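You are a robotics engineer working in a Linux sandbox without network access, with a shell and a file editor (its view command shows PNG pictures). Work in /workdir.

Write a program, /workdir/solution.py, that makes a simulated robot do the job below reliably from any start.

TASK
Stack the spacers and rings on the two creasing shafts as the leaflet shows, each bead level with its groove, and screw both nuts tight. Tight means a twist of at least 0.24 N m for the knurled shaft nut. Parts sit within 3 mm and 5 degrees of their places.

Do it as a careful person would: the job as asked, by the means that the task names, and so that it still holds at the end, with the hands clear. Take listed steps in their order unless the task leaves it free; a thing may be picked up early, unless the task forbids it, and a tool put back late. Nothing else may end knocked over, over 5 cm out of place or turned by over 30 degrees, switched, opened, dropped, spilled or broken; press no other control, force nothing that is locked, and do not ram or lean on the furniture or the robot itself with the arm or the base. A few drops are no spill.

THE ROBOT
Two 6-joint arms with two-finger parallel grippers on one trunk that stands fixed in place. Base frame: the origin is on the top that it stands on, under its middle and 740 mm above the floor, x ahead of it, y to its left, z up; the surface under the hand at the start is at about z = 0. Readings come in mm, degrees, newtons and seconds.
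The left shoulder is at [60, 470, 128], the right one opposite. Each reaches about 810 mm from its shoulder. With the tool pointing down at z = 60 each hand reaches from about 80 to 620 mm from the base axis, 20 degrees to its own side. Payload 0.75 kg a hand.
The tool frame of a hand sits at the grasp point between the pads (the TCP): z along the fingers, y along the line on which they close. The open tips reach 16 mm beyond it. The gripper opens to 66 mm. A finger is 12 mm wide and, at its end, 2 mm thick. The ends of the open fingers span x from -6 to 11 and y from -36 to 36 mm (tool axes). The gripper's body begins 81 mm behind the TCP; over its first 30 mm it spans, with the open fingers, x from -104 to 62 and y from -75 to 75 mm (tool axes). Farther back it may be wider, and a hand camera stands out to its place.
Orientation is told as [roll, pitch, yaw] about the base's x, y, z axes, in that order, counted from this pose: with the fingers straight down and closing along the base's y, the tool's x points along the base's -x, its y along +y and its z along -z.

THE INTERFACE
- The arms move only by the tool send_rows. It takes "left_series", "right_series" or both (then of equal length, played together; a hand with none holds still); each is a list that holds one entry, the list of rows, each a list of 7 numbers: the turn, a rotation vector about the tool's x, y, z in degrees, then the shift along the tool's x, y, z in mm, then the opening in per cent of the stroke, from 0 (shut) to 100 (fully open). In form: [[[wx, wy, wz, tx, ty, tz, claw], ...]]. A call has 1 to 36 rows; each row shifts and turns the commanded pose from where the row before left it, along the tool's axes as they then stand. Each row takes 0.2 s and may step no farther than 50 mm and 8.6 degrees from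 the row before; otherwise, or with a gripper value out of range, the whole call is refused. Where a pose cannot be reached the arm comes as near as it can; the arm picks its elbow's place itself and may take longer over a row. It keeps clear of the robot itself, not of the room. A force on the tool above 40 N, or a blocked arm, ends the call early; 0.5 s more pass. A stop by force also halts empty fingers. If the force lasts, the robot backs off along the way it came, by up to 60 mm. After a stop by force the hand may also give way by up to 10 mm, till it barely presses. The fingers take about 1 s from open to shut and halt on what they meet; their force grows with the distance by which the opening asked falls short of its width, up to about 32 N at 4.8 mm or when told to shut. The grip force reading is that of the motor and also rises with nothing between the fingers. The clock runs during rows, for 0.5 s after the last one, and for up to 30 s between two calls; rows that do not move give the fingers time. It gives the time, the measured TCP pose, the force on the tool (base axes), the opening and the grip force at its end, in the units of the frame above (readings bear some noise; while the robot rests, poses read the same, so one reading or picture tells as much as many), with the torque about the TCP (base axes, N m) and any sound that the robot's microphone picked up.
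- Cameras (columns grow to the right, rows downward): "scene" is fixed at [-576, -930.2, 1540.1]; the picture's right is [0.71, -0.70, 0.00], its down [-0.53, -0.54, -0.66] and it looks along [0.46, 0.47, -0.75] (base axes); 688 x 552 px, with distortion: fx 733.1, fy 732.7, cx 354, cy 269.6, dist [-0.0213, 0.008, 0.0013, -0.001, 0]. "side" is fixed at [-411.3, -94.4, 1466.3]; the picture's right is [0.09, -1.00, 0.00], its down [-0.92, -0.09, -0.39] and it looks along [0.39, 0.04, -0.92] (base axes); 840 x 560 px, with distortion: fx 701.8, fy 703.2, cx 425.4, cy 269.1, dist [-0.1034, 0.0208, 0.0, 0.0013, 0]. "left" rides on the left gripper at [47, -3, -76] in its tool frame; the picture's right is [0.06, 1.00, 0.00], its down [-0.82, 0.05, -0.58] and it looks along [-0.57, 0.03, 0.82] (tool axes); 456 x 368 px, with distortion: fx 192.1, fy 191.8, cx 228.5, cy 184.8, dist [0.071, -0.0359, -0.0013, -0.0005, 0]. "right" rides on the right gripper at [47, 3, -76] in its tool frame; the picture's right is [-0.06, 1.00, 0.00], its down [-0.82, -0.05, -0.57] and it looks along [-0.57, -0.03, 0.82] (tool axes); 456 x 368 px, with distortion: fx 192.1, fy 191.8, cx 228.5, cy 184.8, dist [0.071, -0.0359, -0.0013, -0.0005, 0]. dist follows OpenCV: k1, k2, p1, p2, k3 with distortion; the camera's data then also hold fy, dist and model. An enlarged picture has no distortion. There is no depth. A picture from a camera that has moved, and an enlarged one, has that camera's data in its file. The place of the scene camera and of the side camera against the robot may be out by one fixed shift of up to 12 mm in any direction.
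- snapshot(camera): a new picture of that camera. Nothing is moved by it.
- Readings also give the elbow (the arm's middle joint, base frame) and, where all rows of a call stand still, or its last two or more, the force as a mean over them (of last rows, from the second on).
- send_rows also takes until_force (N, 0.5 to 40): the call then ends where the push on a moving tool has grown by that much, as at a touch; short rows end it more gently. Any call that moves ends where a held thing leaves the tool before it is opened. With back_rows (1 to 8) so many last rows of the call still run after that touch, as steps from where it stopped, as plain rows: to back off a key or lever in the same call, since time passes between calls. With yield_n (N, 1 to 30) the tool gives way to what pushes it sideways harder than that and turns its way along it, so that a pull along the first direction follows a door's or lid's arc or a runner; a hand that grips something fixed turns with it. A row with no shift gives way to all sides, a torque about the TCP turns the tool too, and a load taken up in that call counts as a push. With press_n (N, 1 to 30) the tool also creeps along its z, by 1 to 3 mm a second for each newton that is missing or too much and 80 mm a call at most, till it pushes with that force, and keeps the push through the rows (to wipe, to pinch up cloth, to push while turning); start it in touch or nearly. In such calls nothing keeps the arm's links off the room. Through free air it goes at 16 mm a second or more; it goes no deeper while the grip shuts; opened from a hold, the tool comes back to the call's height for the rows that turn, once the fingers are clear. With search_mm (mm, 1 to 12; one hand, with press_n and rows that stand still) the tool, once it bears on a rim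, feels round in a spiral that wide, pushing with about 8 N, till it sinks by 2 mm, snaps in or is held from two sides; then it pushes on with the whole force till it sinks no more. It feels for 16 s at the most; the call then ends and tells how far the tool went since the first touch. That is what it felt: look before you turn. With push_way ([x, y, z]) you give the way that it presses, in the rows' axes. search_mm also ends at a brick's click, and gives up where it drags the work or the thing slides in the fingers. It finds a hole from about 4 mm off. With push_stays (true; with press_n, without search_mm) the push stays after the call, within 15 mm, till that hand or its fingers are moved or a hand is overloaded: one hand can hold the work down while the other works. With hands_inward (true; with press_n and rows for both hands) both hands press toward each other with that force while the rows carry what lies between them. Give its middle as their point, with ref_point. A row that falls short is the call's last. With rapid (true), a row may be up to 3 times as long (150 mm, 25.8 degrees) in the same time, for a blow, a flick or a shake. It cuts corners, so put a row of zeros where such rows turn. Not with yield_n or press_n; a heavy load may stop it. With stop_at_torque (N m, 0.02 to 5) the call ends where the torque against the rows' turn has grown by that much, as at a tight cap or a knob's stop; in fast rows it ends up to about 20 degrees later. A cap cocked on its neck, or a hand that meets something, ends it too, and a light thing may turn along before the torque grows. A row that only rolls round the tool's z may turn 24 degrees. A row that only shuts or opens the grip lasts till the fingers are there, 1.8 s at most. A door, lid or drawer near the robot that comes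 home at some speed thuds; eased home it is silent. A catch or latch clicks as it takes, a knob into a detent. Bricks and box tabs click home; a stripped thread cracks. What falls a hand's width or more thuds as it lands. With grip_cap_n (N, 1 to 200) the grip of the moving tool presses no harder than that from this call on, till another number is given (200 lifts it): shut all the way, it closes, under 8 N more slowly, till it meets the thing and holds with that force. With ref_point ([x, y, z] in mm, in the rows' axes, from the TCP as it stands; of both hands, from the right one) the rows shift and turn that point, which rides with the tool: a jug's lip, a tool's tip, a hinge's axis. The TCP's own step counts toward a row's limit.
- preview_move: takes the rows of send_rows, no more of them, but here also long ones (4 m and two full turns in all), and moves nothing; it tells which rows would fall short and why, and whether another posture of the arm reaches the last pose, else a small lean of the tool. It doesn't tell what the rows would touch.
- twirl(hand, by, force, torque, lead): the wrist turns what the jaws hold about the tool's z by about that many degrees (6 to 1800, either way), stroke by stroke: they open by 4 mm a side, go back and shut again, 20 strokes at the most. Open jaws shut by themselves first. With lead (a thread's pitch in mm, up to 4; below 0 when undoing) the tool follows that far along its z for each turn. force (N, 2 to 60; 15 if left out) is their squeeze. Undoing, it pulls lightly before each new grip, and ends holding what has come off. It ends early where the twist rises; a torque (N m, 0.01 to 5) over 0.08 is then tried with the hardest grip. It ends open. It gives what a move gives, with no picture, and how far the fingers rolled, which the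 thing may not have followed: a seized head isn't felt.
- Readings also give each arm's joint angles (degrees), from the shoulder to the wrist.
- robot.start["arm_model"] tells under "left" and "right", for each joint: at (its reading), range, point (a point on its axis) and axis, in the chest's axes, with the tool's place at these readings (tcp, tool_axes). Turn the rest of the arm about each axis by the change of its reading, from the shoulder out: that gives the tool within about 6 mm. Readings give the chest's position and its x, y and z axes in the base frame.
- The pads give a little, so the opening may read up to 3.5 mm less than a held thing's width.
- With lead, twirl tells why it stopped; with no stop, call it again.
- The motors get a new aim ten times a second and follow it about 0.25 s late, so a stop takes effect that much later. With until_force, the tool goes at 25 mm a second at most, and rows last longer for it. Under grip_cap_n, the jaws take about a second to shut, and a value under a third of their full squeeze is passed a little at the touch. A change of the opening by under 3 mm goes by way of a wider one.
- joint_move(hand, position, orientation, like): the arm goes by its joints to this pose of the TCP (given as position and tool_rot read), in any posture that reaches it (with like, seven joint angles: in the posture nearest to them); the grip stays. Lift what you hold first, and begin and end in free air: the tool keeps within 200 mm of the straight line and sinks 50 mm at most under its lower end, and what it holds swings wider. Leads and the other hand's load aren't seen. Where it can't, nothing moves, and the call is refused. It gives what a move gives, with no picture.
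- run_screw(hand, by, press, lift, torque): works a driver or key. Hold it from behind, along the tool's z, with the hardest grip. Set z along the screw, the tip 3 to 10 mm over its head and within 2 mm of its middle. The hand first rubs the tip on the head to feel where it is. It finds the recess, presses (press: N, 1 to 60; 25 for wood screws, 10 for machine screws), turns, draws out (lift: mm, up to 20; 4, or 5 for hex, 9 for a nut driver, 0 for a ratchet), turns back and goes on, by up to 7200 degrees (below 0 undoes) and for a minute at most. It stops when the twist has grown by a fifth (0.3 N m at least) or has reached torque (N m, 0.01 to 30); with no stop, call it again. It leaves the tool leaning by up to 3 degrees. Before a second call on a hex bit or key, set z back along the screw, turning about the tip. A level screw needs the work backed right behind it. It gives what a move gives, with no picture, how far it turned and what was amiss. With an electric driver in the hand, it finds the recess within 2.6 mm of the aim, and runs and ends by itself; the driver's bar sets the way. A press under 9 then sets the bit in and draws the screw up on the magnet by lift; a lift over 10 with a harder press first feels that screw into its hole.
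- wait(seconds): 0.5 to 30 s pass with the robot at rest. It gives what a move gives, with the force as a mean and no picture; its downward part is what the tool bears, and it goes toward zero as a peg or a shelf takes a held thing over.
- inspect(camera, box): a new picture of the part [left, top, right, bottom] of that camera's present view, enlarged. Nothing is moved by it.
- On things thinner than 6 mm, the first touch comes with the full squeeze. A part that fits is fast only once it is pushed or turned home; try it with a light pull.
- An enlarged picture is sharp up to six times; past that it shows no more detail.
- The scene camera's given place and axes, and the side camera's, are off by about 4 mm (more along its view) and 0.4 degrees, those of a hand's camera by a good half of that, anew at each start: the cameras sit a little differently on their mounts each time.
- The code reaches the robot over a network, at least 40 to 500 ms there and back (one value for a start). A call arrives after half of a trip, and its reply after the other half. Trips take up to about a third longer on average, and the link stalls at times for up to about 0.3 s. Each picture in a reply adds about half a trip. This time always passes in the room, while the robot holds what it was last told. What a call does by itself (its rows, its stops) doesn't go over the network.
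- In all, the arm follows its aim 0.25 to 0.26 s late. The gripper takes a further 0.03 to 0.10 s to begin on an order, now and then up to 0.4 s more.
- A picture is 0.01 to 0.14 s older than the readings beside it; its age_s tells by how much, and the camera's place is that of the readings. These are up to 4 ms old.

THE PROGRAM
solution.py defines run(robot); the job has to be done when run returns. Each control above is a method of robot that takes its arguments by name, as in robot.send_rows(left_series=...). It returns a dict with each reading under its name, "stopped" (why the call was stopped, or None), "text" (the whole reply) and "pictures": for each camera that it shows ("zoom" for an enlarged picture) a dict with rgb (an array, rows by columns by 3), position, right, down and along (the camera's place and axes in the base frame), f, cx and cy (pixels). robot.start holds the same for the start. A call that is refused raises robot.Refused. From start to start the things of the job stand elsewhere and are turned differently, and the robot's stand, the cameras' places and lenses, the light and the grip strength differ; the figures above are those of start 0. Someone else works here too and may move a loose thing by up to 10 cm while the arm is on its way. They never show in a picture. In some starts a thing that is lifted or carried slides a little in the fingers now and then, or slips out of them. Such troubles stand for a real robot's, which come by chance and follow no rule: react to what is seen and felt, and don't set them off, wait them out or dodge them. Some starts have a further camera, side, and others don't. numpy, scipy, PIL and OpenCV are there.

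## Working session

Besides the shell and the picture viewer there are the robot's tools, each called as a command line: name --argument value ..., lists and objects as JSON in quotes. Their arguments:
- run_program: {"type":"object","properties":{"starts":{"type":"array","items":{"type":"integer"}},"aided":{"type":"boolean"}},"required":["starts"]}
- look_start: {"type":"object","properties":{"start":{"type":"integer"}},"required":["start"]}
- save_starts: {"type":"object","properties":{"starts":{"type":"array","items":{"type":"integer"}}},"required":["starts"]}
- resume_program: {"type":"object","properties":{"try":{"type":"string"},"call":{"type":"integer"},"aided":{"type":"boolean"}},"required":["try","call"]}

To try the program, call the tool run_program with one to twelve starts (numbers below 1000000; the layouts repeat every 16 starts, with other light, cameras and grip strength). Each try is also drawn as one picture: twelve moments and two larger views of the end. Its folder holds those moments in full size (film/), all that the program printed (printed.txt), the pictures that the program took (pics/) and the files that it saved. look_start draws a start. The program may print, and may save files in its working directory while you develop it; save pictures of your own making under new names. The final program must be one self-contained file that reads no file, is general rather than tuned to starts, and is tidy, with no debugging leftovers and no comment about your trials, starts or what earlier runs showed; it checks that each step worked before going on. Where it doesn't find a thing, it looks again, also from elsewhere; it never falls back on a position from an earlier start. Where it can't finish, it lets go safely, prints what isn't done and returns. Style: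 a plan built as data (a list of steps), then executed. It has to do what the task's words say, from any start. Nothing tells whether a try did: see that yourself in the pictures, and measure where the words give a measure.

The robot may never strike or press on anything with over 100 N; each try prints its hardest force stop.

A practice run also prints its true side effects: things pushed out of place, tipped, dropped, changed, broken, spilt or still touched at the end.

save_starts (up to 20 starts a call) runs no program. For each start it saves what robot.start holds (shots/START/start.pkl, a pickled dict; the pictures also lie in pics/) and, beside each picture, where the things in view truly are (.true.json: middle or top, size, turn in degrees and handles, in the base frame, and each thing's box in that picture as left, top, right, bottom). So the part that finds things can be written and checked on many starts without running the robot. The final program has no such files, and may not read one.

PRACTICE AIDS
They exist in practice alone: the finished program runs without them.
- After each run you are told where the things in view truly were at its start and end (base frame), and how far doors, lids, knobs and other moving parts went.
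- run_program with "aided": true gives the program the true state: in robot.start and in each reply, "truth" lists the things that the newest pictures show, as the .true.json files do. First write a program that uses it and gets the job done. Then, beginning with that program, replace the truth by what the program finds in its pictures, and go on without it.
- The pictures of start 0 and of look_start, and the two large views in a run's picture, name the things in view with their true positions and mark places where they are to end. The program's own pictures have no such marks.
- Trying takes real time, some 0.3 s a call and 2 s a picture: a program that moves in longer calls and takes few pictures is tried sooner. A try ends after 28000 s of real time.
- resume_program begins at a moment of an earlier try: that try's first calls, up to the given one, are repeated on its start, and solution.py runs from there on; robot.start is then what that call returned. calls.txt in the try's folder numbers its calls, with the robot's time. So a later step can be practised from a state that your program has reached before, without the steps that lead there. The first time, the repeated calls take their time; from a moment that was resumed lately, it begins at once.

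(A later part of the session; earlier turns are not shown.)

```bash
cd /workdir; cat src/g_fit.py src/z_main.py; cat exp/dbg.py; cat dev/stat.py
```

```text
# ---------------------------------------------------------------- handling the parts

TIGHT, AIMED_TWIST = 0.24, 0.42
TWIST_DOUBT = 0.09   # how much of a twist reading may be the wrist's own friction
NUT_STROKE, MOST_STROKES = 300.0, 18


class Fitter(Worker):
    """Carries out the steps of the plan."""

    def __init__(self, robot):
        super().__init__(robot)
        self.last_held = None   # where a part was last in the fingers, as long as it is not known where it went

    def leads(self, name, goal, shaft):
        """Arms and places to look for such a part, the most promising first."""
        def known():
            options = [(plan_transfer(self.room, part, goal, shaft), part.place)
                       for part in self.room.parts if part.name == name]
            for transfer, place in sorted(options, key=lambda option: option[0].cost if option[0] else np.inf):
                yield transfer.arm if transfer else self.nearest_arm(place), place

        if self.last_held is not None:
            place, self.last_held = self.last_held * (1, 1, 0), None
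            yield self.nearest_arm(place), place
        yield from known()
        self.survey()
        yield from known()
        for place in sorted(SEARCH_PLACES, key=lambda place: place[1] < 0):
            yield self.nearest_arm(place + (0, 1, 0)), place

    def locate(self, name, goal, shaft):
        """Such a part, freshly seen from a hand."""
        for arm, place in self.leads(name, goal, shaft):
            parts = [part for part in self.look_over(arm, place) if part.name == name]
            if parts:
                return min(parts, key=lambda part: np.linalg.norm(part.place - place))
        raise Trouble(f"no {name} is in sight")

    def examine(self, arm, part):
        """Measure the part's place from close by."""
        view = arm.look(drum(part.place, part.kind.radius + 14, part.kind.height))
        fit = best_fit(view, part.kind.shape, frame(part.place), (0.6, 0.6, 0.1, 10, 10, 2.5), 12)
        if fit.score < 0.45 or abs(fit.pose[2, 3]) > 6:
            raise Trouble(f"the {part.name} is not where it was")
        part.pose = frame(fit.pose[:3, 3])

    def check_load(self, arm):
        """Measure how the part sits between the fingers."""
        kind = KINDS[arm.load]
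        if not arm.holds(kind):
            raise Trouble(f"the {arm.load} is not in the fingers")
        expected = arm.pose @ arm.held
        view = arm.look(carry(expected, drum((0, 0, -4), kind.radius + 6, kind.height + 8)))
        middle = frame(kind.height / 2 * UP)
        variants = [expected @ middle @ nudge([0, tilt, 0, 0, 0, 0]) @ inverse(middle) for tilt in (-20, -10, 10, 20)]
        fit = best_fit(view, kind.shape, expected, (1.0, 8, 0.1, 5, 1.0, 5), 9, variants)
        if fit.score < 0.4:
            raise Trouble(f"the {arm.load} does not sit well in the fingers")
        arm.held = inverse(arm.pose) @ fit.pose

    def pick(self, part, transfer):
        arm, grip = transfer.arm, grip_on(part.name, transfer.lean)
        tips = carry(grip, FINGER_TIP)[2]

        def over(level):
            return raised(spot(part.place, transfer.pick_heading) @ grip, level - tips)

        arm.touchup, arm.opening = np.eye(4), opening_for(part.name)
        self.cross(arm, over(CRUISE))
        for level in (64, part.kind.height + 7):
            arm.slide(over(level), 25)
            self.examine(arm, part)
        arm.settle(over(part.kind.height + 5), 1.2)
        arm.slide(over(tips + 3), 8)
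        arm.settle(over(tips), 0.9, 3)
        arm.held = inverse(arm.pose) @ spot(part.place, transfer.pick_heading)
        arm.held[1, 3] = 0
        arm.set_opening(0)
        arm.load, arm.lean = part.name, transfer.lean
        self.room.parts.remove(part)
        arm.slide(raised(arm.pose, 50), 15)
        self.check_load(arm)

    def lower(self, arm, level, pose=None):
        """Lower the load's foot to the level, toward a pose or else straight down; tells whether it got there."""
        for _ in range(3):
            arm.slide(raised(arm.pose, level - arm.foot[2]) if pose is None else pose, 6)
            if arm.foot[2] < level + 2.5 or arm.presses:
                break
        return arm.foot[2] < level + 2.5

    def release(self, arm):
        arm.set_opening(opening_for(arm.load))
        arm.load = None
        self.rise(arm)

    def put_down(self, arm, place, heading):
        """Stand the load on the bench."""
        part = Part(arm.load, frame(place), 1.0)
        self.cross(arm, arm.carrying(place + CRUISE * UP, heading))
        arm.slide(arm.carrying(place + 14 * UP, heading), 25)
        self.lower(arm, 0.5, arm.carrying(place + 0.5 * UP, heading))
        self.room.parts.append(part)
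        self.release(arm)

    def relay(self, part, goal, shaft):
        """Move a part that no single grip takes to its goal to a place from where one does."""
        for place in self.room.open_places((part.place + goal) / 2)[:12]:
            transfer = plan_transfer(self.room, part, place)
            if transfer and plan_transfer(self.room, Part(part.name, frame(place), 0), goal, shaft):
                self.pick(part, transfer)
                return self.put_down(transfer.arm, place, transfer.put_heading)
        raise Trouble(f"the {part.name} lies where no hand can take it")

    def fetch(self, name, shaft):
        """Take up such a part with a grip that suits the shaft."""
        goal = self.room.on_shaft(shaft, max(self.room.seat(name, shaft), 110))
        for _ in range(2):
            part = self.locate(name, goal, shaft)
            transfer = plan_transfer(self.room, part, goal, shaft)
            if transfer:
                self.pick(part, transfer)
                return transfer
            self.relay(part, goal, shaft)
        raise Trouble(f"no grip takes the {name} to the shaft")

    def bring_over(self, arm, shaft, heading):
        """Look at load and tip side by side, then bring the load to just above the tip."""
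        aside = turn([0, 0, heading]) @ (KINDS[arm.load].radius + 3, 0, 0)
        self.cross(arm, arm.carrying(self.room.on_shaft(shaft, CRUISE) + aside, heading))
        self.check_load(arm)
        self.sight_fixture(arm)
        arm.slide(arm.carrying(self.room.on_shaft(shaft, TIP + 16), heading), 10)
        self.check_load(arm)
        arm.settle(arm.carrying(self.room.on_shaft(shaft, TIP + 6), heading), 1.3, 4)

    def get_past(self, arm, shaft, heading, edge):
        """Lower the load over an edge of the shaft, feeling for the way if it bears on it; tells whether it did."""
        def at(level):
            return arm.carrying(self.room.on_shaft(shaft, level), heading)

        self.lower(arm, edge + 4, at(edge + 4))
        arm.settle(at(edge + 3), 0.9, 3)
        if not self.lower(arm, edge - 6, at(edge - 6)):
            arm.feel_for_hole(-UP)
        return arm.foot[2] < edge - 3.5

    def thread_on(self, arm, shaft, heading):
        """Lower the load along the shaft as far as the hand can go; tells whether it went on."""
        seat = self.room.seat(arm.load, shaft)
        edges = [edge for edge in (TIP, SHOULDER - 2) if edge > seat]
        if not all(self.get_past(arm, shaft, heading, edge) for edge in edges):
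            return False
        self.check_load(arm)
        if arm.foot[2] > edges[-1] - 2.5:
            return False
        levels = np.arange(arm.foot[2], seat + 1, -2.0)
        lowest = seat + 1
        if len(levels):
            free = self.room.body_gaps([raised(arm.pose, level - arm.foot[2]) for level in levels]) > 5
            lowest = lowest if free.all() else levels[max(np.argmin(free) - 1, 0)]
            for level in [*np.arange(levels[0] - 18, lowest + 5, -20), lowest]:
                if not self.lower(arm, level):
                    break
        return True

    def level_of(self, arm, name, shaft, level):
        """How high the foot of such a part sits on the shaft, near this level; None if there is none."""
        kind, foot = KINDS[name], self.room.on_shaft(shaft, level)
        shape = Shape()
        kind.add_to(shape, (0, 0), 0, 48)
        shape.tube((0, 0), 0, SHOULDER - level, 9.7)
        shape.tube((0, 0), 0, TIP - level, 5.8)
        for short, yaw in ((110, 0), (85, 30), (130, -25)):
            self.take_vantage(arm, foot, short, yaw)
            self.sight_fixture(arm)
            view = arm.look(drum(foot - 10 * UP, kind.radius + 12, kind.height + 25))
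            fit = best_fit(view, shape, frame(foot), (0.3, 0.3, 0.1, 0.8, 0.8, 4), 3)
            if fit.score > 0.45:
                return fit.pose[2, 3]
        return None

    def is_seated(self, arm, name, shaft, seat):
        level = self.level_of(arm, name, shaft, seat)
        return level is not None and abs(level - seat) < 3

    def stack(self, name, shaft):
        """Put the next part on a shaft, unless it has slipped onto it in an earlier try."""
        seat, tip = self.room.seat(name, shaft), self.room.on_shaft(shaft, TIP)
        slipped_here = self.last_held is not None and np.linalg.norm((self.last_held - tip)[:2]) < 60
        if not (slipped_here and self.is_seated(self.nearest_arm(tip), name, shaft, seat)):
            transfer = self.fetch(name, shaft)
            arm, heading = transfer.arm, transfer.put_heading
            for _ in range(3):
                self.bring_over(arm, shaft, heading)
                if self.thread_on(arm, shaft, heading):
                    break
            else:
                raise Trouble(f"the {name} does not go onto the shaft")
            self.last_held = tip
            self.release(arm)
            if not self.is_seated(arm, name, shaft, seat):
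                raise Trouble(f"the {name} is not down on its seat")
        self.last_held = None
        self.room.stacks[shaft].append((name, seat))

    def grip_nut(self, arm, shaft, seat, level):
        """Wind the open hand back, centre it on the nut near this level and shut it; gives the nut's level."""
        kind = KINDS[NUT]
        arm.set_opening(opening_for(NUT) + 4)
        if arm.roll(arm.side * arm.q[5] - NUT_STROKE / 2, 22):
            raise Trouble("the open hand met something")
        foot = self.room.on_shaft(shaft, level)
        view = arm.look(drum(foot - 4 * UP, kind.radius + 10, kind.height + 8))
        fit = best_fit(view, kind.shape, frame(foot), (0.5, 0.5, 0.1, 2, 2, 2), 6)
        if fit.score > 0.4:
            arm.touchup = frame((foot - fit.pose[:3, 3]) * (1, 1, 0)) @ arm.touchup
            level = fit.pose[2, 3]
        heading = np.degrees(np.arctan2(-arm.pose[0, 1], arm.pose[1, 1]))
        pose = spot(self.room.on_shaft(shaft, seat + 3 + FINGER_TIP[2]), heading) @ frame(axes=DOWNWARD)
        if np.linalg.norm(arm.pose[:3, 3] - pose[:3, 3]) > 8:
            arm.slide(pose, 8)
        arm.settle(pose, 1.2, 3)
        arm.set_opening(0)
        if not arm.holds(kind):
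            raise Trouble("the nut is not between the fingers")
        return level

    def twist_home(self, arm):
        """Turn the gripped nut on in small steps while the twist grows; gives the greatest twist."""
        most = 0.0
        for _ in range(16):
            arm.roll(1.5 if arm.twist < AIMED_TWIST - 0.15 else 0.8, 2)
            most = max(most, arm.twist)
            if most >= AIMED_TWIST:
                break
        return most

    def tighten(self, shaft):
        """Run the nut down its thread stroke by stroke, and twist it tight."""
        stack = self.room.stacks[shaft]
        seat, level = stack[-2][1] + KINDS[stack[-2][0]].height, stack[-1][1]
        tip = self.room.on_shaft(shaft, TIP)
        arm = self.nearest_arm(tip)
        self.take_vantage(arm, tip, 50)
        self.sight_fixture(arm)
        arm.opening = opening_for(NUT) + 4
        self.cross(arm, spot(tip + 40 * UP, arm.heading_to(tip)) @ frame(axes=DOWNWARD))
        advance = PITCH * NUT_STROKE / 360
        stiff, twist = False, 0.0
        for _ in range(MOST_STROKES):
            level = self.grip_nut(arm, shaft, seat, level)
            stack[-1] = (NUT, level)
            near = level < seat + 3
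            if stiff and near:
                twist = self.twist_home(arm)
                if twist > TIGHT + TWIST_DOUBT:
                    break
            forward = 2 * advance if level > THREAD - 1.5 else advance
            by = min(NUT_STROKE, NUT_STROKE / 2 + arm.side * arm.q[5])
            stiff = arm.roll(by, 8.5 if near else 20, forward, stop_at_torque=0.2)
            level = level if stiff else max(seat, level - advance)
        arm.set_opening(opening_for(NUT) + 4)
        self.rise(arm)
        if twist <= TIGHT + TWIST_DOUBT:
            raise Trouble("the nut does not come tight")
        stack[-1] = (NUT, seat)
        if not self.is_seated(arm, NUT, shaft, seat):
            raise Trouble("the nut is not down on the stack")

    def let_go(self):
        """Stand on the bench whatever a hand still holds, and lift the open hands clear."""
        for arm in self.arms:
            if arm.load and arm.holds(KINDS[arm.load]):
                for place in self.room.open_places(arm.foot):
                    approach = best_approach(self.room, arm, arm.load, arm.lean, place, 60)
                    if approach:
                        self.put_down(arm, place, approach[1])
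                        break
            elif arm.load:
                self.last_held = arm.foot
                self.release(arm)
            else:
                arm.set_opening(max(arm.opening, opening_for(NUT)))
                self.rise(arm)

    def stand_back(self):
        for arm in self.arms:
            self.park(arm)


# ---------------------------------------------------------------- the plan

LEAFLET = [
    {"bead": "blue spacer", "groove": "red spacer"},
    {"bead": "brass bead ring", "groove": "black groove ring"},
    {"bead": "silver spacer", "groove": "purple spacer"},
    {"bead": "brass bead ring", "groove": "black groove ring"},
    {"bead": "orange spacer", "groove": "green spacer"},
]
TRIES = 8


def make_plan():
    """The job as a list of steps: what is to be done in words, the method that does it, its arguments."""
    plan = [("find the fixture and the leaflet", Fitter.find_standing_things, ())]
    plan += [(f"calibrate the {name} arm", Fitter.calibrate, (name,)) for name in ("left", "right")]
    plan.append(("find the loose parts", Fitter.survey, ()))
    for layer in LEAFLET:
        plan += [(f"put a {name} on the {shaft} shaft", Fitter.stack, (name, shaft)) for shaft, name in layer.items()]
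    for shaft in SHAFTS:
        plan.append((f"put a nut on the {shaft} shaft", Fitter.stack, (NUT, shaft)))
        plan.append((f"screw the nut on the {shaft} shaft tight", Fitter.tighten, (shaft,)))
    return plan


def carry_out(robot, fitter, words, method, arguments=()):
    """Try a step, with the hands freed after each setback; tells whether it worked."""
    for fitter.setbacks in range(TRIES):
        try:
            if fitter.setbacks:
                fitter.let_go()
            method(fitter, *arguments)
            return True
        except (Trouble, robot.Refused) as trouble:
            print(f"Setback in '{words}': {trouble}")
    return False


def run(robot):
    fitter, plan = Fitter(robot), make_plan()
    while plan and carry_out(robot, fitter, *plan[0]):
        plan.pop(0)
    if plan:
        carry_out(robot, fitter, "let go", Fitter.let_go)
    carry_out(robot, fitter, "stand back", Fitter.stand_back)
    for words, _, _ in plan:
        print("Not done:", words)
    if not plan:
        print("Both shafts are stacked and both nuts are tight.")


import pickle,os,sys,traceback
np.set_printoptions(precision=1,suppress=True,linewidth=200)
LOG=[];TXT=open('trace.txt','w');T0=time.time()
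def say(*a): print(f'{JOB.robot.n:4d}',*a,file=TXT,flush=True)
def keep(view,**k): LOG.append(dict(jpg=cv2.imencode('.png',view.rgb)[1],f=view.f,centre=view.centre,pose=view.pose.copy(),hidden=np.packbits(view.hidden),fixture=JOB.room.fixture,truth=JOB.robot.truth,**k))
_bf=best_fit
def best_fit(view,shape,expected,doubt,slack,variants=()):
    f=_bf(view,shape,expected,doubt,slack,variants);who=sys._getframe(1).f_code.co_name
    name=[n for n,k in KINDS.items() if k.shape is shape]
    name=name[0] if name else sys._getframe(1).f_locals['name'] if who=='level_of' else {k:list(v) for k,v in JOB.room.stacks.items()}
    say(f'  #{len(LOG)}',who,name[:3] if isinstance(name,str) else '-',round(f.score,2),f.count,step_of(inverse(expected)@f.pose),'z',f.pose[2,3].round(1))
    keep(view,who=who,name=name,expected=expected,fit=f.pose,score=f.score)
    return f
_fp=find_parts
def find_parts(view,middle,half,doubt):
    P=_fp(view,middle,half,doubt)
    say(f'  #{len(LOG)} parts',[(p.name[:3],round(float(p.score),2),*p.place[:2].round().astype(int).tolist()) for p in P])
    keep(view,who='parts',middle=middle,half=half,doubt=doubt,found=[(p.name,p.pose,p.score) for p in P])
    return P
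_sl=Arm.slide
def slide(self,pose,pace=20.):
    try: _sl(self,pose,pace)
    finally: say('    slide',sys._getframe(1).f_code.co_name,'z',round(pose[2,3],1),'err',self.pose[:3,3]-pose[:3,3],turn_of(pose[:3,:3].T@self.pose[:3,:3]),'F',self.force,'w',self.width)
Arm.slide=slide
_ro=Arm.roll
def roll(self,by,pace,forward=0.,**k):
    r=_ro(self,by,pace,forward,**k);say('    roll',round(by,1),pace,'q5',self.q[5].round(1),'twist',round(self.twist,2),'tcp',self.pose[:3,3],'w',self.width,bool(r));return r
Arm.roll=roll
def wrap(cls,name):
    f=getattr(cls,name)
    def g(self,*a,**k):
        say(name,*[x.name if hasattr(x,'name') else (x.arm.name,x.lean,round(x.pick_heading),round(x.put_heading)) if isinstance(x,Transfer) else x for x in a])
        try: return f(self,*a,**k)
        except Trouble as t:
            if name in('stack','tighten','calibrate'): say('TROUBLE',t)
            raise
        finally:
            if name=='calibrate': say([(x.offsets,x.shift,step_of(x.remount)) for x in self.arms if x.name==a[0]])
            if name in('stack','tighten','survey'): STATES[self.robot.n]=state_of(self)
    setattr(cls,name,g)
for n in('stack','pick','look_over','bring_over','release','calibrate','survey','tighten','relay','put_down','let_go'): wrap(Fitter,n)
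wrap(Arm,'feel_for_hole')
STATES={}
def dump():
    pickle.dump(LOG,open('log.pkl','wb'));pickle.dump((JOB.robot.start,STATES),open('state.pkl','wb'))
def state_of(J):
    return pickle.dumps(dict(arms=[{k:v for k,v in vars(a).items() if k not in('robot','chain','lens')} for a in J.arms],fixture=J.room.fixture,leaflet=J.room.leaflet,stacks=J.room.stacks,anchors=[c.anchor for c in J.cameras],parts=[(p.name,p.pose,p.score) for p in J.room.parts]))

class Spy:
    def __init__(s,r): s.r=r;s.start=r.start;s.Refused=r.Refused;s.truth=None;s.n=0;s.press=''
    def __getattr__(s,n):
        f=getattr(s.r,n)
        def g(**k):
            x=f(**k);s.n+=1
            if x.get('truth'): s.truth=x['truth']
            if n not in('inspect','preview_move'):
                L=[l for l in x['text'].split('\n') if not l.startswith(('left_','right_','chest','time_s','left joints','right joints','stops so far','hardest press'))]
                if L: say('    TEXT',x['time_s'],' | '.join(L)[:300])
            return x
        return g
_init=Fitter.__init__
def init(self,robot):
    global JOB
    JOB=self;self.robot=robot if isinstance(robot,Spy) else Spy(robot);_init(self,self.robot)
Fitter.__init__=init
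def resumed(robot,run,call):
    start,states=pickle.load(open(f'/workdir/runs/{run}/state.pkl','rb'));S=pickle.loads(states[call])
    sp=Spy(robot);sp.start=start;sp.n=call;J=Fitter(sp)
    for a,d in zip(J.arms,S['arms']): vars(a).update(d);a.read(robot.start);a.aim=a.q+SAG
    J.room.fixture,J.room.leaflet,J.room.stacks=S['fixture'],S['leaflet'],S['stacks']
    for c,x in zip(J.cameras,S['anchors']): c.anchor=x
    J.room.parts=[Part(*p) for p in S['parts']]
    return J
_run=run
def run(robot):
    try: _run(robot)
    except Exception: print(traceback.format_exc()[-500:])
    dump()
import sys,re,glob,numpy as np
np.set_printoptions(precision=2,suppress=True,linewidth=200)
for d in sorted(sum((glob.glob(f'/workdir/runs/{int(a):03d}_*') for a in sys.argv[1:]),[])):
    L=open(d+'/trace.txt').read().split('\n');S={}
    for l in L:
        m=re.search(r'#(\d+) (\w+) (\S+) ([\d.]+) (\d+) \[(.*)\] z (\S+)',l)
        if m: S.setdefault(m[2],[]).append((float(m[4]),int(m[1]),m[3],np.array(m[6].split(),float),float(m[7])))
    out=[]
    for k,v in S.items():
        if k=='find_standing_things': continue
        v.sort(key=lambda e:e[0]);z=[e[4] if k=='examine' else e[3][5] for e in v]
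        out.append(f"{k[:5]} {v[0][0]}#{v[0][1]}{v[0][2]},{v[1][0]}/{v[len(v)//2][0]}"+(f" z{min(z):.0f}..{max(z):.0f}" if k in('examine','level_of') else ''))
    tw=[re.search(r'twist (\S+)',L[i-1])[1] for i,l in enumerate(L) if 'slide rise' in l and 'roll' in L[i-1]]
    F=max(float(re.search(r'F \[(.*?)\]',l)[1].split()[2]) for l in L if ' F [' in l)
    print(d.split('/')[-1],' | '.join(out),'| twist',tw,'Fz',F,'feel',sum('feel_for' in l and 'slide' not in l for l in L),'relay',sum(' relay' in l for l in L))
    for l in L:
        if ('TEXT' in l or 'TROUBLE' in l) and 'torque grew' not in l: print('    ',l[:170])
```

```bash
cd /workdir; cat src/b_vision.py; cat dev/t9.py; cat exp/e7.py; cat dev/show.py; ls dev; nproc
```

```text
# ---------------------------------------------------------------- pictures and shape fitting

class View:
    """An enlarged (distortion-free) picture, its camera pose and its edge strengths."""

    def __init__(self, picture, pose=None):
        self.rgb = np.asarray(picture["rgb"])
        self.f = float(picture["f"])
        self.centre = np.array([picture["cx"], picture["cy"]], float)
        self.size = np.array(self.rgb.shape[1::-1])
        self.pose = camera_pose(picture) if pose is None else pose
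        self.hidden = np.zeros(self.rgb.shape[:2], np.uint8)
        self.slopes = {}

    @property
    def place(self):
        return self.pose[:3, 3]

    def project(self, points):
        local = carry(inverse(self.pose), points)
        return local[..., :2] / np.maximum(local[..., 2:], 1.0) * self.f + self.centre

    def rays(self, pixels):
        flat = (np.asarray(pixels, float) - self.centre) / self.f
        return np.concatenate([flat, np.ones_like(flat[..., :1])], -1) @ self.pose[:3, :3].T

    def on_level(self, pixels, z):
        rays = self.rays(pixels)
        return self.place + rays * ((z - self.place[2]) / rays[..., 2:])

    def shows(self, pixels, margin=2):
        inside = np.all((pixels > margin) & (pixels < self.size - 1 - margin), -1)
        at = np.clip(np.round(pixels), 0, self.size - 1).astype(int)
        return inside & (self.hidden[at[..., 1], at[..., 0]] == 0)

    def hide(self, points, margin=2.0):
        """Leave out the part of the picture that the hull of these points covers."""
        hull = cv2.convexHull(np.clip(self.project(points), -5000, 5000).astype(np.int32))
        cv2.fillConvexPoly(self.hidden, hull, 1)
        cv2.polylines(self.hidden, [hull], True, 1, max(1, int(2 * margin * self.f / 180)))

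    def slope(self, blur):
        """Colour structure tensor (xx, xy, yy) of the picture at a blur in pixels."""
        if blur not in self.slopes:
            colour = cv2.GaussianBlur(shades(self.rgb), (0, 0), blur)
            gx = cv2.Sobel(colour, cv2.CV_32F, 1, 0, scale=(blur + 0.5) / 4)
            gy = cv2.Sobel(colour, cv2.CV_32F, 0, 1, scale=(blur + 0.5) / 4)
            self.slopes[blur] = np.dstack([(gx * gx).sum(2), (gx * gy).sum(2), (gy * gy).sum(2)])
        return self.slopes[blur]

    def edge_strength(self, pixels, normals, blur):
        """Contrast across the given normals, at pixels of shape (points, samples, 2)."""
        tensor = sample(self.slope(blur), pixels)
        nx, ny = normals[:, None, 0], normals[:, None, 1]
        across = tensor[..., 0] * nx * nx + 2 * tensor[..., 1] * nx * ny + tensor[..., 2] * ny * ny
        along = tensor[..., 0] + tensor[..., 2] - across
        return np.sqrt(np.maximum(across - 3 * along, 0))


def camera_pose(picture):
    axes = np.column_stack([picture["right"], picture["down"], picture["along"]])
    return frame(picture["position"], squared_up(axes))


class Lens:
    """Tells which box of a camera's plain picture shows given points."""

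    def __init__(self, picture):
        self.size = np.array(picture["rgb"].shape[1::-1], float)
        self.f, self.centre = picture["f"], np.array([picture["cx"], picture["cy"]])
        self.bend = picture.get("dist", (0.0,))[0]

    def box(self, local=None):
        """A box of the picture's own proportions round points in the camera's frame, or all of it."""
        middle, half = self.size / 2, self.size / 2
        if local is not None:
            flat = np.clip(local[:, :2] / np.maximum(local[:, 2:], 1.0), -1.3, 1.3)
            pixels = flat * (1 + self.bend * (flat * flat).sum(1, keepdims=True)) * self.f + self.centre
            half = half * np.clip((np.ptp(pixels, axis=0) / self.size).max(), 1 / 6, 1)
            middle = np.clip((pixels.min(0) + pixels.max(0)) / 2, half, self.size - half)
        return [int(round(value)) for value in (*(middle - half), *(middle + half))]


def shades(rgb):
    """Log brightness and two colour opponents, all little affected by shadow and exposure."""
    log = np.log(rgb.astype(np.float32) + 25)
    r, g, b = log[..., 0], log[..., 1], log[..., 2]
    return np.dstack([(r + g + b) / 3, 1.6 * (r - g), 0.6 * (r + g - 2 * b)])


def sample(image, pixels):
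    pixels = np.asarray(pixels, np.float32)
    return cv2.remap(image, pixels[..., 0], pixels[..., 1], cv2.INTER_LINEAR)


class Shape:
    """Edges of a rigid thing made of upright tubes and boxes, in its own frame."""

    def __init__(self):
        self.points, self.tangents, self.weights = np.zeros((0, 3)), np.zeros((0, 3)), np.zeros(0)
        self.tubes, self.boxes, self.flanks = [], [], []

    def edge(self, points, tangents, weight):
        self.points = np.vstack([self.points, points])
        self.tangents = np.vstack([self.tangents, tangents])
        self.weights = np.r_[self.weights, np.full(len(points), float(weight))]

    def circle(self, xy, z, radius, count, weight=1.0):
        a = (np.arange(count) + 0.5) * 2 * np.pi / count
        c, s = np.cos(a), np.sin(a)
        self.edge(np.c_[xy[0] + radius * c, xy[1] + radius * s, z + 0 * a], np.c_[-s, c, 0 * a], weight)

    def line(self, a, b, count, weight=1.0):
        a, b = np.array(a, float), np.array(b, float)
        share = (np.arange(count)[:, None] + 0.5) / count
        self.edge(a + share * (b - a), np.tile(unit(b - a), (count, 1)), weight)

    def rectangle(self, half, z, gap, weight=1.0):
        corners = [(half[0] * i, half[1] * j, z) for i, j in ((1, 1), (-1, 1), (-1, -1), (1, -1))]
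        for a, b in zip(corners, corners[1:] + corners[:1]):
            self.line(a, b, int(np.linalg.norm(np.subtract(a, b)) / gap), weight)

    def tube(self, xy, z0, z1, radius, bore=0.0, flank=0):
        self.tubes.append((np.array(xy, float), z0, z1, radius, bore))
        if flank:
            self.flanks.append((np.array(xy, float), z0, z1, radius, flank))

    def outline(self, eye):
        """All edge points for this eye point, and which of them the shape itself leaves in sight."""
        points, tangents, weights = [self.points], [self.tangents], [self.weights]
        for xy, z0, z1, radius, count in self.flanks:
            away = eye[:2] - xy
            spread = np.arccos(min(1.0, radius / np.linalg.norm(away)))
            z = z0 + (z1 - z0) * (np.arange(count) + 0.5) / count
            for a in np.arctan2(away[1], away[0]) + np.array([spread, -spread]):
                points.append(np.c_[np.tile(xy + radius * np.array([np.cos(a), np.sin(a)]), (count, 1)), z])
                tangents.append(np.tile(UP, (count, 1)))
                weights.append(np.ones(count))
        points = np.vstack(points)
        return points, np.vstack(tangents), np.concatenate(weights), ~self.blocks(points, eye)

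    def blocks(self, points, eye, skin=0.35):
        """Whether the lines from the points to the eye pass through the shape."""
        way = eye - points
        way[np.abs(way) < 1e-9] = 1e-9
        blocked = np.zeros(len(points), bool)

        def slab(axis, low, high):
            a, b = (low + skin - points[:, axis]) / way[:, axis], (high - skin - points[:, axis]) / way[:, axis]
            return np.minimum(a, b), np.maximum(a, b)

        def barrel(xy, radius):
            off, flat = points[:, :2] - xy, way[:, :2]
            a, b = (flat * flat).sum(1), (off * flat).sum(1)
            root = np.sqrt(np.maximum(b * b - a * ((off * off).sum(1) - radius ** 2), 0))
            return (-b - root) / a, (-b + root) / a

        for xy, z0, z1, radius, bore in self.tubes:
            (a, b), (c, d) = slab(2, z0, z1), barrel(xy, radius - skin)
            enter, leave = np.maximum(np.maximum(a, c), 0), np.minimum(np.minimum(b, d), 1)
            hit = enter < leave
            if bore:
                c, d = barrel(xy, bore + skin)
                hit &= (enter < c) | (leave > d)
            blocked |= hit
        for low, high in self.boxes:
            spans = np.array([slab(i, low[i], high[i]) for i in range(3)])
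            blocked |= np.maximum(spans[:, 0].max(0), 0) < np.minimum(spans[:, 1].min(0), 1)
        return blocked


def edges_in(view, shape, pose):
    """The shape's edge points that the view shows: local points, pixels, normals, weights."""
    points, tangents, weights, free = shape.outline(carry(inverse(pose), view.place))
    pixels = view.project(carry(pose, points))
    run = view.project(carry(pose, points + 0.1 * tangents)) - pixels + 1e-9
    keep = free & view.shows(pixels)
    return points[keep], pixels[keep], unit(run[keep] @ [[0, 1], [-1, 0]]), weights[keep]


CLEAR_EDGE = 0.06


def edge_offsets(view, pixels, normals, reach):
    """For each point, the way along its normal to the likeliest edge, and how clear that is."""
    steps = np.linspace(-reach, reach, int(4 * reach) + 1)
    strength = view.edge_strength(pixels[:, None] + steps[:, None] * normals[:, None], normals, 0.7)
    before, here, after = strength[:, :-2], strength[:, 1:-1], strength[:, 2:]
    clear = here ** 2 / (here ** 2 + CLEAR_EDGE ** 2) * ((here >= before) & (here > after))
    best = (clear * here ** 0.3 * np.exp(-2 * (steps[1:-1] / reach) ** 2)).argmax(1)
    at = np.arange(len(best)), best
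    bend = np.minimum(before[at] - 2 * here[at] + after[at], -1e-9)
    between = np.clip(0.5 * (before[at] - after[at]) / bend, -0.5, 0.5)
    return steps[best + 1] + between * (steps[1] - steps[0]), clear[at]


class Fit:
    def __init__(self, pose, score, count, sureness):
        self.pose, self.score, self.count, self.sureness = pose, score, count, sureness


def fit_shape(views, shape, pose, doubt, expected=None, reaches=(6, 4, 3, 2, 2)):
    """Draws the shape onto the edges in the views.

    doubt is the spread (six steps in the shape's frame) or the covariance of the expected pose.
    The fit's score is the share of the shape's visible edges that the pictures bear out.
    """
    expected = pose if expected is None else expected
    doubt = np.asarray(doubt, float)
    prior = np.diag(doubt ** -2.0) if doubt.ndim == 1 else np.linalg.inv(doubt)
    score, count, sureness = 0.0, 0, np.zeros((6, 6))
    for reach in reaches:
        found = []
        for view in views:
            points, pixels, normals, weights = edges_in(view, shape, pose)
            if len(points):
                offsets, clear = edge_offsets(view, pixels, normals, reach * max(1.0, view.f / 500))
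                found.append((view, points, pixels + offsets[:, None] * normals, normals, weights, clear))
        if not found:
            return Fit(pose, 0.0, 0, sureness)
        for _ in range(3):
            sureness, pull, borne, total = np.zeros((6, 6)), np.zeros(6), 0.0, 0.0
            for view, points, targets, normals, weights, clear in found:
                relative = inverse(view.pose) @ pose
                local = carry(relative, points)
                flat = local[:, :2] / local[:, 2:]
                grain = max(1.0, view.f / 500)
                miss = ((targets - flat * view.f - view.centre) * normals).sum(1) / grain
                push = np.c_[normals, -(normals * flat).sum(1)] * view.f / grain / local[:, 2:] @ relative[:3, :3]
                rows = np.c_[np.radians(np.cross(points, push)), push]
                trust = weights * clear / (1 + (miss / (0.25 * reach)) ** 2) ** 2
                sureness += rows.T @ (rows * trust[:, None])
                pull += rows.T @ (trust * miss)
                borne += (weights * clear * np.exp(-0.5 * (miss / 0.9) ** 2)).sum()
                total += weights.sum()
            off = step_of(inverse(expected) @ pose)
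            pose = pose @ nudge(np.linalg.solve(sureness + prior, pull - prior @ off))
        score, count = borne / total, sum(len(entry[1]) for entry in found)
    return Fit(pose, score, count, sureness)


def likely_poses(view, shape, poses, reach, keep=3, blur=1.5):
    """Slides the shape, in each of the poses, over the picture; gives the best matches as poses."""
    side = np.arange(-reach, reach + 0.1, 1.3 * blur)
    shifts = np.stack(np.meshgrid(side, side), -1).reshape(-1, 2)
    found = []
    for pose in poses:
        _, pixels, normals, weights = edges_in(view, shape, pose)
        if len(pixels) < 10:
            continue
        thin = slice(None, None, 1 + len(pixels) // 160)
        at = pixels[thin, None] + shifts
        strength = view.edge_strength(at, normals[thin], blur)
        clear = strength / (strength + 2 * CLEAR_EDGE) * view.shows(at)
        match = (weights[thin] @ clear / weights[thin].sum()).reshape(len(side), -1)
        peaks = np.flatnonzero(match == ndimage.maximum_filter(match, 5))
        middle = pixels.mean(0)
        for peak in peaks[np.argsort(-match.flat[peaks])[:keep]]:
            found.append((match.flat[peak], pose, middle, shifts[peak]))
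    best = []
    for _, pose, middle, shift in sorted(found, key=lambda entry: -entry[0])[:keep]:
        axes = swing(unit(view.rays(middle)), unit(view.rays(middle + shift)))
        best.append(frame(view.place - axes @ view.place, axes) @ pose)
    return best


def best_fit(view, shape, expected, doubt, slack, variants=()):
    """The best fit of a shape that may be slack mm, or one of the variants, off its expected pose."""
    middle = carry(expected, shape.points.mean(0))
    per_mm = view.f / np.linalg.norm(middle - view.place)
    reach = slack * per_mm
    guesses = likely_poses(view, shape, [expected, *variants], reach, 3 + len(variants) // 3, max(1.5, reach / 24))
    first = float(np.clip(2 * per_mm, 4, 9))
    fits = [fit_shape([view], shape, guess, doubt, expected, (first, 0.7 * first, 3, 2, 2))
            for guess in [expected] + guesses]
    return max(fits, key=lambda fit: fit.score)


def spread_about(pivot, degrees, mm):
    """Covariance of a pose that may be turned about the pivot (given in its own frame) and shifted."""
    lever = np.eye(6)
    lever[3:, :3] = np.radians(np.cross(pivot, np.eye(3))).T
    return lever @ np.diag([degrees ** 2] * 3 + [mm ** 2] * 3) @ lever.T


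from common import *
import re
S,D=pickle.load(open('../runs/019_start3/probe.pkl','rb'))
class F: start=S
arms={n:Arm(F,n) for n in('left','right')}
from collections import Counter
print(Counter(re.sub(r'[-\d.]+','',d[5].split('(')[-1].split(';')[0]) for d in D))
for nm,near in(('base',lambda P:abs(P[1,3])>230),('mast',lambda P:abs(P[1,3])<=230)):
    E=[d for d in D if near(d[2])]
    print(nm,[(lo,sum('short' in d[5] for d in E if lo<=d[4]<lo+6),sum(1 for d in E if lo<=d[4]<lo+6)) for lo in range(-3,70,6)])
def run(robot):
    J=Fitter(robot);J.stand_back();rng=np.random.default_rng(1);D=[]
    J.room.fixture=frame((330,15,0));J.room.gaps0=J.room.gaps
    while len(D)<900:
        arm=J.arms[len(D)%2]
        if rng.random()<.5:
            a=np.radians(rng.uniform(-20,125))*-arm.side;r=rng.uniform(125,260);p=arm.chain.shoulder*(1,1,0)+r*np.array([np.cos(a),np.sin(a),0])
        else: p=np.array([rng.uniform(-90,130),arm.side*rng.uniform(-40,200),0])
        name=rng.choice(list(KINDS));P=spot(p,arm.heading_to(p)+rng.choice(YAWS))@grip_on(name,rng.choice(LEANS))
        qs=[arm.posture_for(raised(P,h),h==0) for h in np.linspace(190,0,4)]
        if any(q is None for q in qs): continue
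        g=J.room.path_gap(arm,qs,opening_for(name))
        if g<-3 or g>70: continue
        ps=[arm.chain.tool(q) for q in [arm.aim]+list(np.linspace(arm.q,qs[0],4)[1:])+qs[1:]]
        r=robot.preview_move(**{arm.name+'_series':[[[*map(float,step_of(inverse(a)@b)),100*opening_for(name)/66] for a,b in zip(ps,ps[1:])]]})
        D.append((arm.name,name,P,qs,g,r['text']))
    pickle.dump((robot.start,D),open('probe.pkl','wb'))
from common import *
def load(run): return pickle.load(open(glob.glob(f'/workdir/runs/{int(run):03d}_*')[0]+'/log.pkl','rb'))
def view_of(e):
    rgb=cv2.imdecode(e['jpg'],1);v=View(dict(rgb=rgb,f=e['f'],cx=e['centre'][0],cy=e['centre'][1]),e['pose'].copy())
    v.hidden=np.unpackbits(e['hidden'])[:rgb.shape[0]*rgb.shape[1]].reshape(rgb.shape[:2]).copy();return v
def shape_of(e): return KINDS[e['name']].shape if isinstance(e['name'],str) else fixture_shape(e['name'])
def render(e,i,plain=False):
    v=view_of(e);k=456/v.size[0] if v.size[0]>460 else 1
    k*=1.3
    im=cv2.resize(v.rgb[:,:,::-1],None,fx=k,fy=k,interpolation=cv2.INTER_CUBIC)
    if not plain:
        cs,_=cv2.findContours(cv2.resize(v.hidden,im.shape[1::-1]),cv2.RETR_LIST,cv2.CHAIN_APPROX_SIMPLE);cv2.drawContours(im,cs,-1,(0,0,255),1)
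        if e['who']=='parts':
            for n,P,s in e['found']:
                draw(v,KINDS[n].shape,P,im,k=k);cv2.putText(im,f'{n[:3]}{s%1:.2f}',tuple((v.project(P[:3,3])*k).astype(int)),0,.45,(255,255,0))
        else: draw(v,shape_of(e),e['fit'],im,k=k)
    cv2.putText(im,f"{i} {e['who']} {e.get('score',0):.2f}",(5,18),0,.6,(0,255,255),2);return im
if __name__=='__main__':
    L=load(sys.argv[1]);ids=[int(x) for x in sys.argv[2].split(',')]
    sheet([render(L[i],i,len(sys.argv)>3) for i in ids],3)
a.png
armkin.py
b.png
ba.py
ba5.pkl
calib.py
cam.py
common.py
elb.py
fit5.pkl
fix.png
fx.pkl
kin.py
lay.py
leaf.png
leaf.py
m_scene0.png
m_scene1.png
m_scene2.png
m_scene3.png
m_scener.png
m_side0.png
m_side1.png
m_side2.png
m_side3.png
m_sider.png
mast.py
sheet1.py
short.py
show.py
sil.py
stat.py
t1.py
t2.py
t3.py
t4.py
t5.py
t6.py
t7.py
t8.py
t9.py
tplan.py
wall.py
2
```

View /workdir/start0/pics/000_side.png

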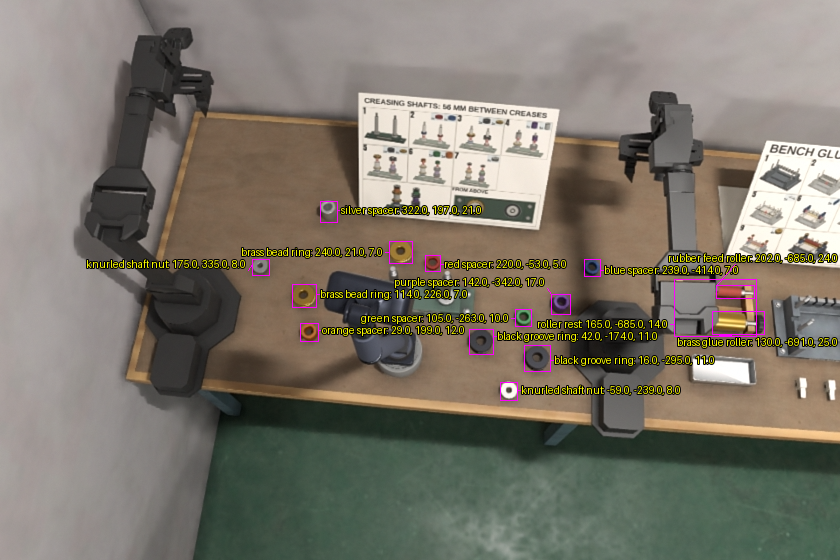

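```bash
cd /workdir; cat dev/common.py; cat dev/tplan.py; ls runs; ls runs/015_start0 | head; python3 dev/stat.py 15; grep -n "roll\|TEXT" runs/015_start0/trace.txt | tail -42
```

```text
import sys,pickle,json,glob,os
for f in sorted(glob.glob('/workdir/src/[a-y]_*.py')): exec(compile(open(f).read(),f,'exec'))
np.set_printoptions(precision=2,suppress=True,linewidth=200)
STARTS=list(range(32))+[1003,2004,3005,4007]
def start(s): return pickle.load(open(f'/workdir/shots/{s}/start.pkl','rb'))
def truth(s):
    T={}
    for f in glob.glob(f'/workdir/shots/{s}/pics/*.true.json'):
        for t in json.load(open(f))['things']: T[(t['name'],tuple(t['centre']))]=t
    return list(T.values())
def undist(p,k=1.5):
    K=np.array([[p['f'],0,p['cx']],[0,p['fy'],p['cy']],[0,0,1]]);h,w=p['rgb'].shape[:2]
    N=np.array([[p['f']*k,0,p['cx']*k],[0,p['f']*k,p['cy']*k],[0,0,1]])
    m=cv2.initUndistortRectifyMap(K,p['dist'],None,N,(int(w*k),int(h*k)),cv2.CV_32FC1)
    return dict(p,rgb=cv2.remap(p['rgb'],*m,cv2.INTER_CUBIC),f=p['f']*k,cx=p['cx']*k,cy=p['cy']*k)
def draw(view,shape,pose,im=None,col=(0,255,0),k=1):
    if im is None: im=cv2.resize(view.rgb[:,:,::-1],None,fx=k,fy=k,interpolation=cv2.INTER_CUBIC)
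    _,px,n,w=edges_in(view,shape,pose)
    for p in px: cv2.circle(im,tuple(((p+.5)*k*8-4).round().astype(int)),8,col,-1,shift=3)
    return im
def sheet(ims,cols,path='/workdir/dev/a.png'):
    h=max(i.shape[0] for i in ims);w=max(i.shape[1] for i in ims);rows=-(-len(ims)//cols)
    o=np.zeros((rows*h,cols*w,3),np.uint8)
    for k,i in enumerate(ims): o[k//cols*h:k//cols*h+i.shape[0],k%cols*w:k%cols*w+i.shape[1]]=i
    cv2.imwrite(path,o)
from common import *
fx=pickle.load(open('fx.pkl','rb'))
class Fake:
    def __init__(s,k): s.start=start(k)
ORDER=[("blue spacer","bead"),("red spacer","groove"),("brass bead ring","bead"),("black groove ring","groove"),("silver spacer","bead"),("purple spacer","groove"),("brass bead ring","bead"),("black groove ring","groove"),("orange spacer","bead"),("green spacer","groove"),(NUT,"bead"),(NUT,"groove")]
for s in range(16):
    rb=Fake(s);arms=[Arm(rb,h) for h in('left','right')];room=Room(arms)
    room.fixture=frame((130,-35,0)) if s%16 in(0,13,14) else frame((180,15,0))
    room.leaflet=room.fixture@inverse(fx[s,'scene'][0])@fx[s,'scene'][2]
    room.parts=[Part(t['name'].replace('shaft ',''),frame((*t['centre'][:2],0)),1) for t in truth(s) if t['name'].replace('shaft ','') in KINDS]
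    out=[];t0=time.time()
    for name,shaft in ORDER:
        goal=room.on_shaft(shaft,max(room.stack_top(shaft),110));own=arms[0] if shaft=='bead' else arms[1]
        o=[(plan_transfer(room,p,goal,[own] if name==NUT else arms,(0,) if name==NUT else LEANS,shaft),p) for p in room.parts if p.name==name]
        ok=[x for x in o if x[0]]
        if not ok: out.append(name[:3]+':NONE');p=o[0][1]
        else:
            t,p=min(ok,key=lambda x:x[0].cost)
            g=room.hand_gaps([spot(p.place,t.pick_heading)@grip_on(name,t.lean)],opening_for(name),without=p)[0]
            out.append(f"{name[:3]}:{t.arm.name[0]}{t.lean}/{t.pick_heading-t.arm.heading_to(p.place):.0f}/{t.put_heading-t.arm.heading_to(goal):.0f}"+(f" g{g:.0f}" if g<12 else ''))
        room.parts.remove(p);room.stacks[shaft].append(name)
    print(s,round(time.time()-t0,1),' '.join(out))
002_start3
004_start3
005_start3
006_start3
007_start3
008_start3
009_start3
010_start3
011_start0
011_start3
012_start0
013_start3
014_start3
015_start0
015_start5
016_start0
017_start0
018_start0
019_start3
calls.txt
film
film.png
log.pkl
pics
printed.txt
solution.py
state.pkl
trace.txt
015_start0 sight 0.49#9-,0.51/0.7 | exami 0.62#128knu,0.65/0.78 z-2..2 | check 0.49#93bra,0.54/0.74 | level 0.71#135knu,0.71/0.82 z-1..2 | grip_ 0.44#168knu,0.49/0.61 | twist ['0.42', '0.45'] Fz 11.0 feel 0 relay 0
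       59     TEXT 89.2 right hand out of reach, approached as far as the arm can: row 2 (row 2: the arm would meet the robot's body; short by 5.0 mm and 0.0 degrees)
       60     TEXT 90.2 right hand out of reach, approached as far as the arm can: row 2 (row 2: the arm would meet the robot's body; short by 7.0 mm and 0.0 degrees)
       61     TEXT 91.1 right hand out of reach, approached as far as the arm can: row 2 (row 2: the arm would meet the robot's body; short by 6.0 mm and 0.0 degrees)
       62     TEXT 92.1 right hand out of reach, approached as far as the arm can: row 2 (row 2: the arm would meet the robot's body; short by 6.0 mm and 0.0 degrees)
       64 TROUBLE the blue spacer is not in the fingers
015_start5 sight 0.56#154-,0.57/0.71 | exami 0.61#148knu,0.63/0.75 z-2..2 | check 0.56#127knu,0.6/0.75 | level 0.73#167knu,0.74/0.82 z-0..1 | grip_ 0.48#164knu,0.48/0.64 | twist ['0.43', '0.44'] Fz 16.1 feel 1 relay 0
      619     TEXT 862.8 the right tool went since the first touch: [0.6, -1.2, -9.6] | stopped in row 3 (right hand): it sank and bears again, or is held from two sides; the 
530: 586     roll 1.5 2 q5 149.7 twist 0.15 tcp [128.2  28.3 165.9] w 34.6 False
531: 587     roll 1.5 2 q5 148.3 twist 0.18 tcp [128.2  28.3 166. ] w 34.2 False
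532: 588     roll 1.5 2 q5 146.9 twist 0.22 tcp [128.2  28.3 166. ] w 34.3 False
533: 589     roll 1.5 2 q5 145.8 twist 0.27 tcp [128.3  28.4 166. ] w 34.3 False
534: 590     roll 0.8 2 q5 145.1 twist 0.25 tcp [128.4  28.5 166. ] w 34.2 False
535: 591     roll 1.5 2 q5 143.6 twist 0.31 tcp [128.4  28.6 166.1] w 34.2 False
536: 592     roll 0.8 2 q5 143.0 twist 0.35 tcp [128.4  28.6 166.1] w 34.2 False
537: 593     roll 0.8 2 q5 142.4 twist 0.34 tcp [128.4  28.5 166.1] w 34.2 False
538: 594     roll 0.8 2 q5 141.8 twist 0.29 tcp [128.4  28.5 166.1] w 34.2 False
539: 595     roll 0.8 2 q5 140.6 twist 0.37 tcp [128.4  28.5 166.1] w 34.2 False
540: 596     roll 0.8 2 q5 140.0 twist 0.36 tcp [128.4  28.5 166. ] w 34.2 False
541: 597     roll 0.8 2 q5 139.4 twist 0.33 tcp [128.4  28.5 166.2] w 34.2 False
542: 598     roll 0.8 2 q5 138.6 twist 0.42 tcp [128.4  28.5 166.1] w 34.2 False
583: 645     roll -146.2 22 q5 -149.3 twist -0.01 tcp [127.5 -78.6 208.8] w 56.3 False
587: 650     roll 299.1 20 q5 149.0 twist 0.06 tcp [126.7 -81.2 162.9] w 34.4 False
588: 652     roll -299.3 22 q5 -148.8 twist -0.01 tcp [128.  -81.3 160.7] w 55.6 False
593: 658     roll 299.1 20 q5 149.4 twist 0.06 tcp [126.1 -80.9 164.5] w 34.0 False
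594: 660     roll -299.9 22 q5 -149.5 twist -0.03 tcp [126.9 -82.3 164.2] w 56.1 False
598: 665     roll 299.7 20 q5 149.1 twist 0.02 tcp [125.5 -80.4 164. ] w 34.1 False
599: 667     roll -299.5 22 q5 -149.3 twist 0.03 tcp [128.8 -79.7 164.4] w 56.3 False
604: 673     roll 298.3 20 q5 149.3 twist 0.01 tcp [125.4 -80.8 165.6] w 34.3 False
605: 675     roll -299.5 22 q5 -149.4 twist 0.01 tcp [125.7 -81.5 166.6] w 56.3 False
609: 680     roll 299.9 20 q5 149.3 twist 0.06 tcp [125.5 -79.7 164.6] w 34.4 False
610: 682     roll -299.5 22 q5 -148.9 twist -0.02 tcp [128.3 -79.3 164.4] w 56.2 False
615: 688     roll 298.9 20 q5 149.3 twist 0.08 tcp [125.8 -81.2 165.3] w 34.2 False
616: 690     roll -299.5 22 q5 -149.3 twist 0.04 tcp [128.6 -83.3 165.9] w 56.1 False
621: 696     roll 299.3 8.5 q5 149.0 twist 0.05 tcp [125.4 -80.5 164.8] w 34.2 False
622: 698     roll -299.2 22 q5 -149.0 twist 0.0 tcp [129.8 -81.3 164.7] w 56.3 False
627: 704     TEXT 908.7 stopped in row 10 (right hand): the torque grew by the amount asked; the commanded pose is now the measured one
628: 704     roll 298.1 8.5 q5 -70.9 twist -0.18 tcp [127.2 -82.6 165.1] w 34.5 True
629: 706     roll -78.3 22 q5 -150.1 twist -0.03 tcp [126.8 -83.1 165.1] w 56.3 False
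634: 712     roll 1.5 2 q5 -149.8 twist 0.12 tcp [128.5 -79.9 167.6] w 34.5 False
635: 713     roll 1.5 2 q5 -149.1 twist 0.31 tcp [128.6 -79.8 167.6] w 34.5 False
636: 714     roll 0.8 2 q5 -148.1 twist 0.33 tcp [128.6 -79.8 167.7] w 34.5 False
637: 715     roll 0.8 2 q5 -147.5 twist 0.33 tcp [128.7 -79.9 167.7] w 34.5 False
638: 716     roll 0.8 2 q5 -146.5 twist 0.37 tcp [128.7 -79.9 167.7] w 34.5 False
639: 717     roll 0.8 2 q5 -146.0 twist 0.28 tcp [128.8 -79.9 167.7] w 34.5 False
640: 718     roll 0.8 2 q5 -145.2 twist 0.37 tcp [128.8 -80.  167.7] w 34.5 False
641: 719     roll 0.8 2 q5 -144.4 twist 0.39 tcp [128.8 -80.  167.7] w 34.5 False
642: 720     roll 0.8 2 q5 -143.9 twist 0.4 tcp [128.9 -80.  167.7] w 34.5 False
643: 721     roll 0.8 2 q5 -143.5 twist 0.41 tcp [128.9 -80.1 167.7] w 34.5 False
644: 722     roll 0.8 2 q5 -142.6 twist 0.45 tcp [128.9 -80.  167.7] w 34.5 False
```

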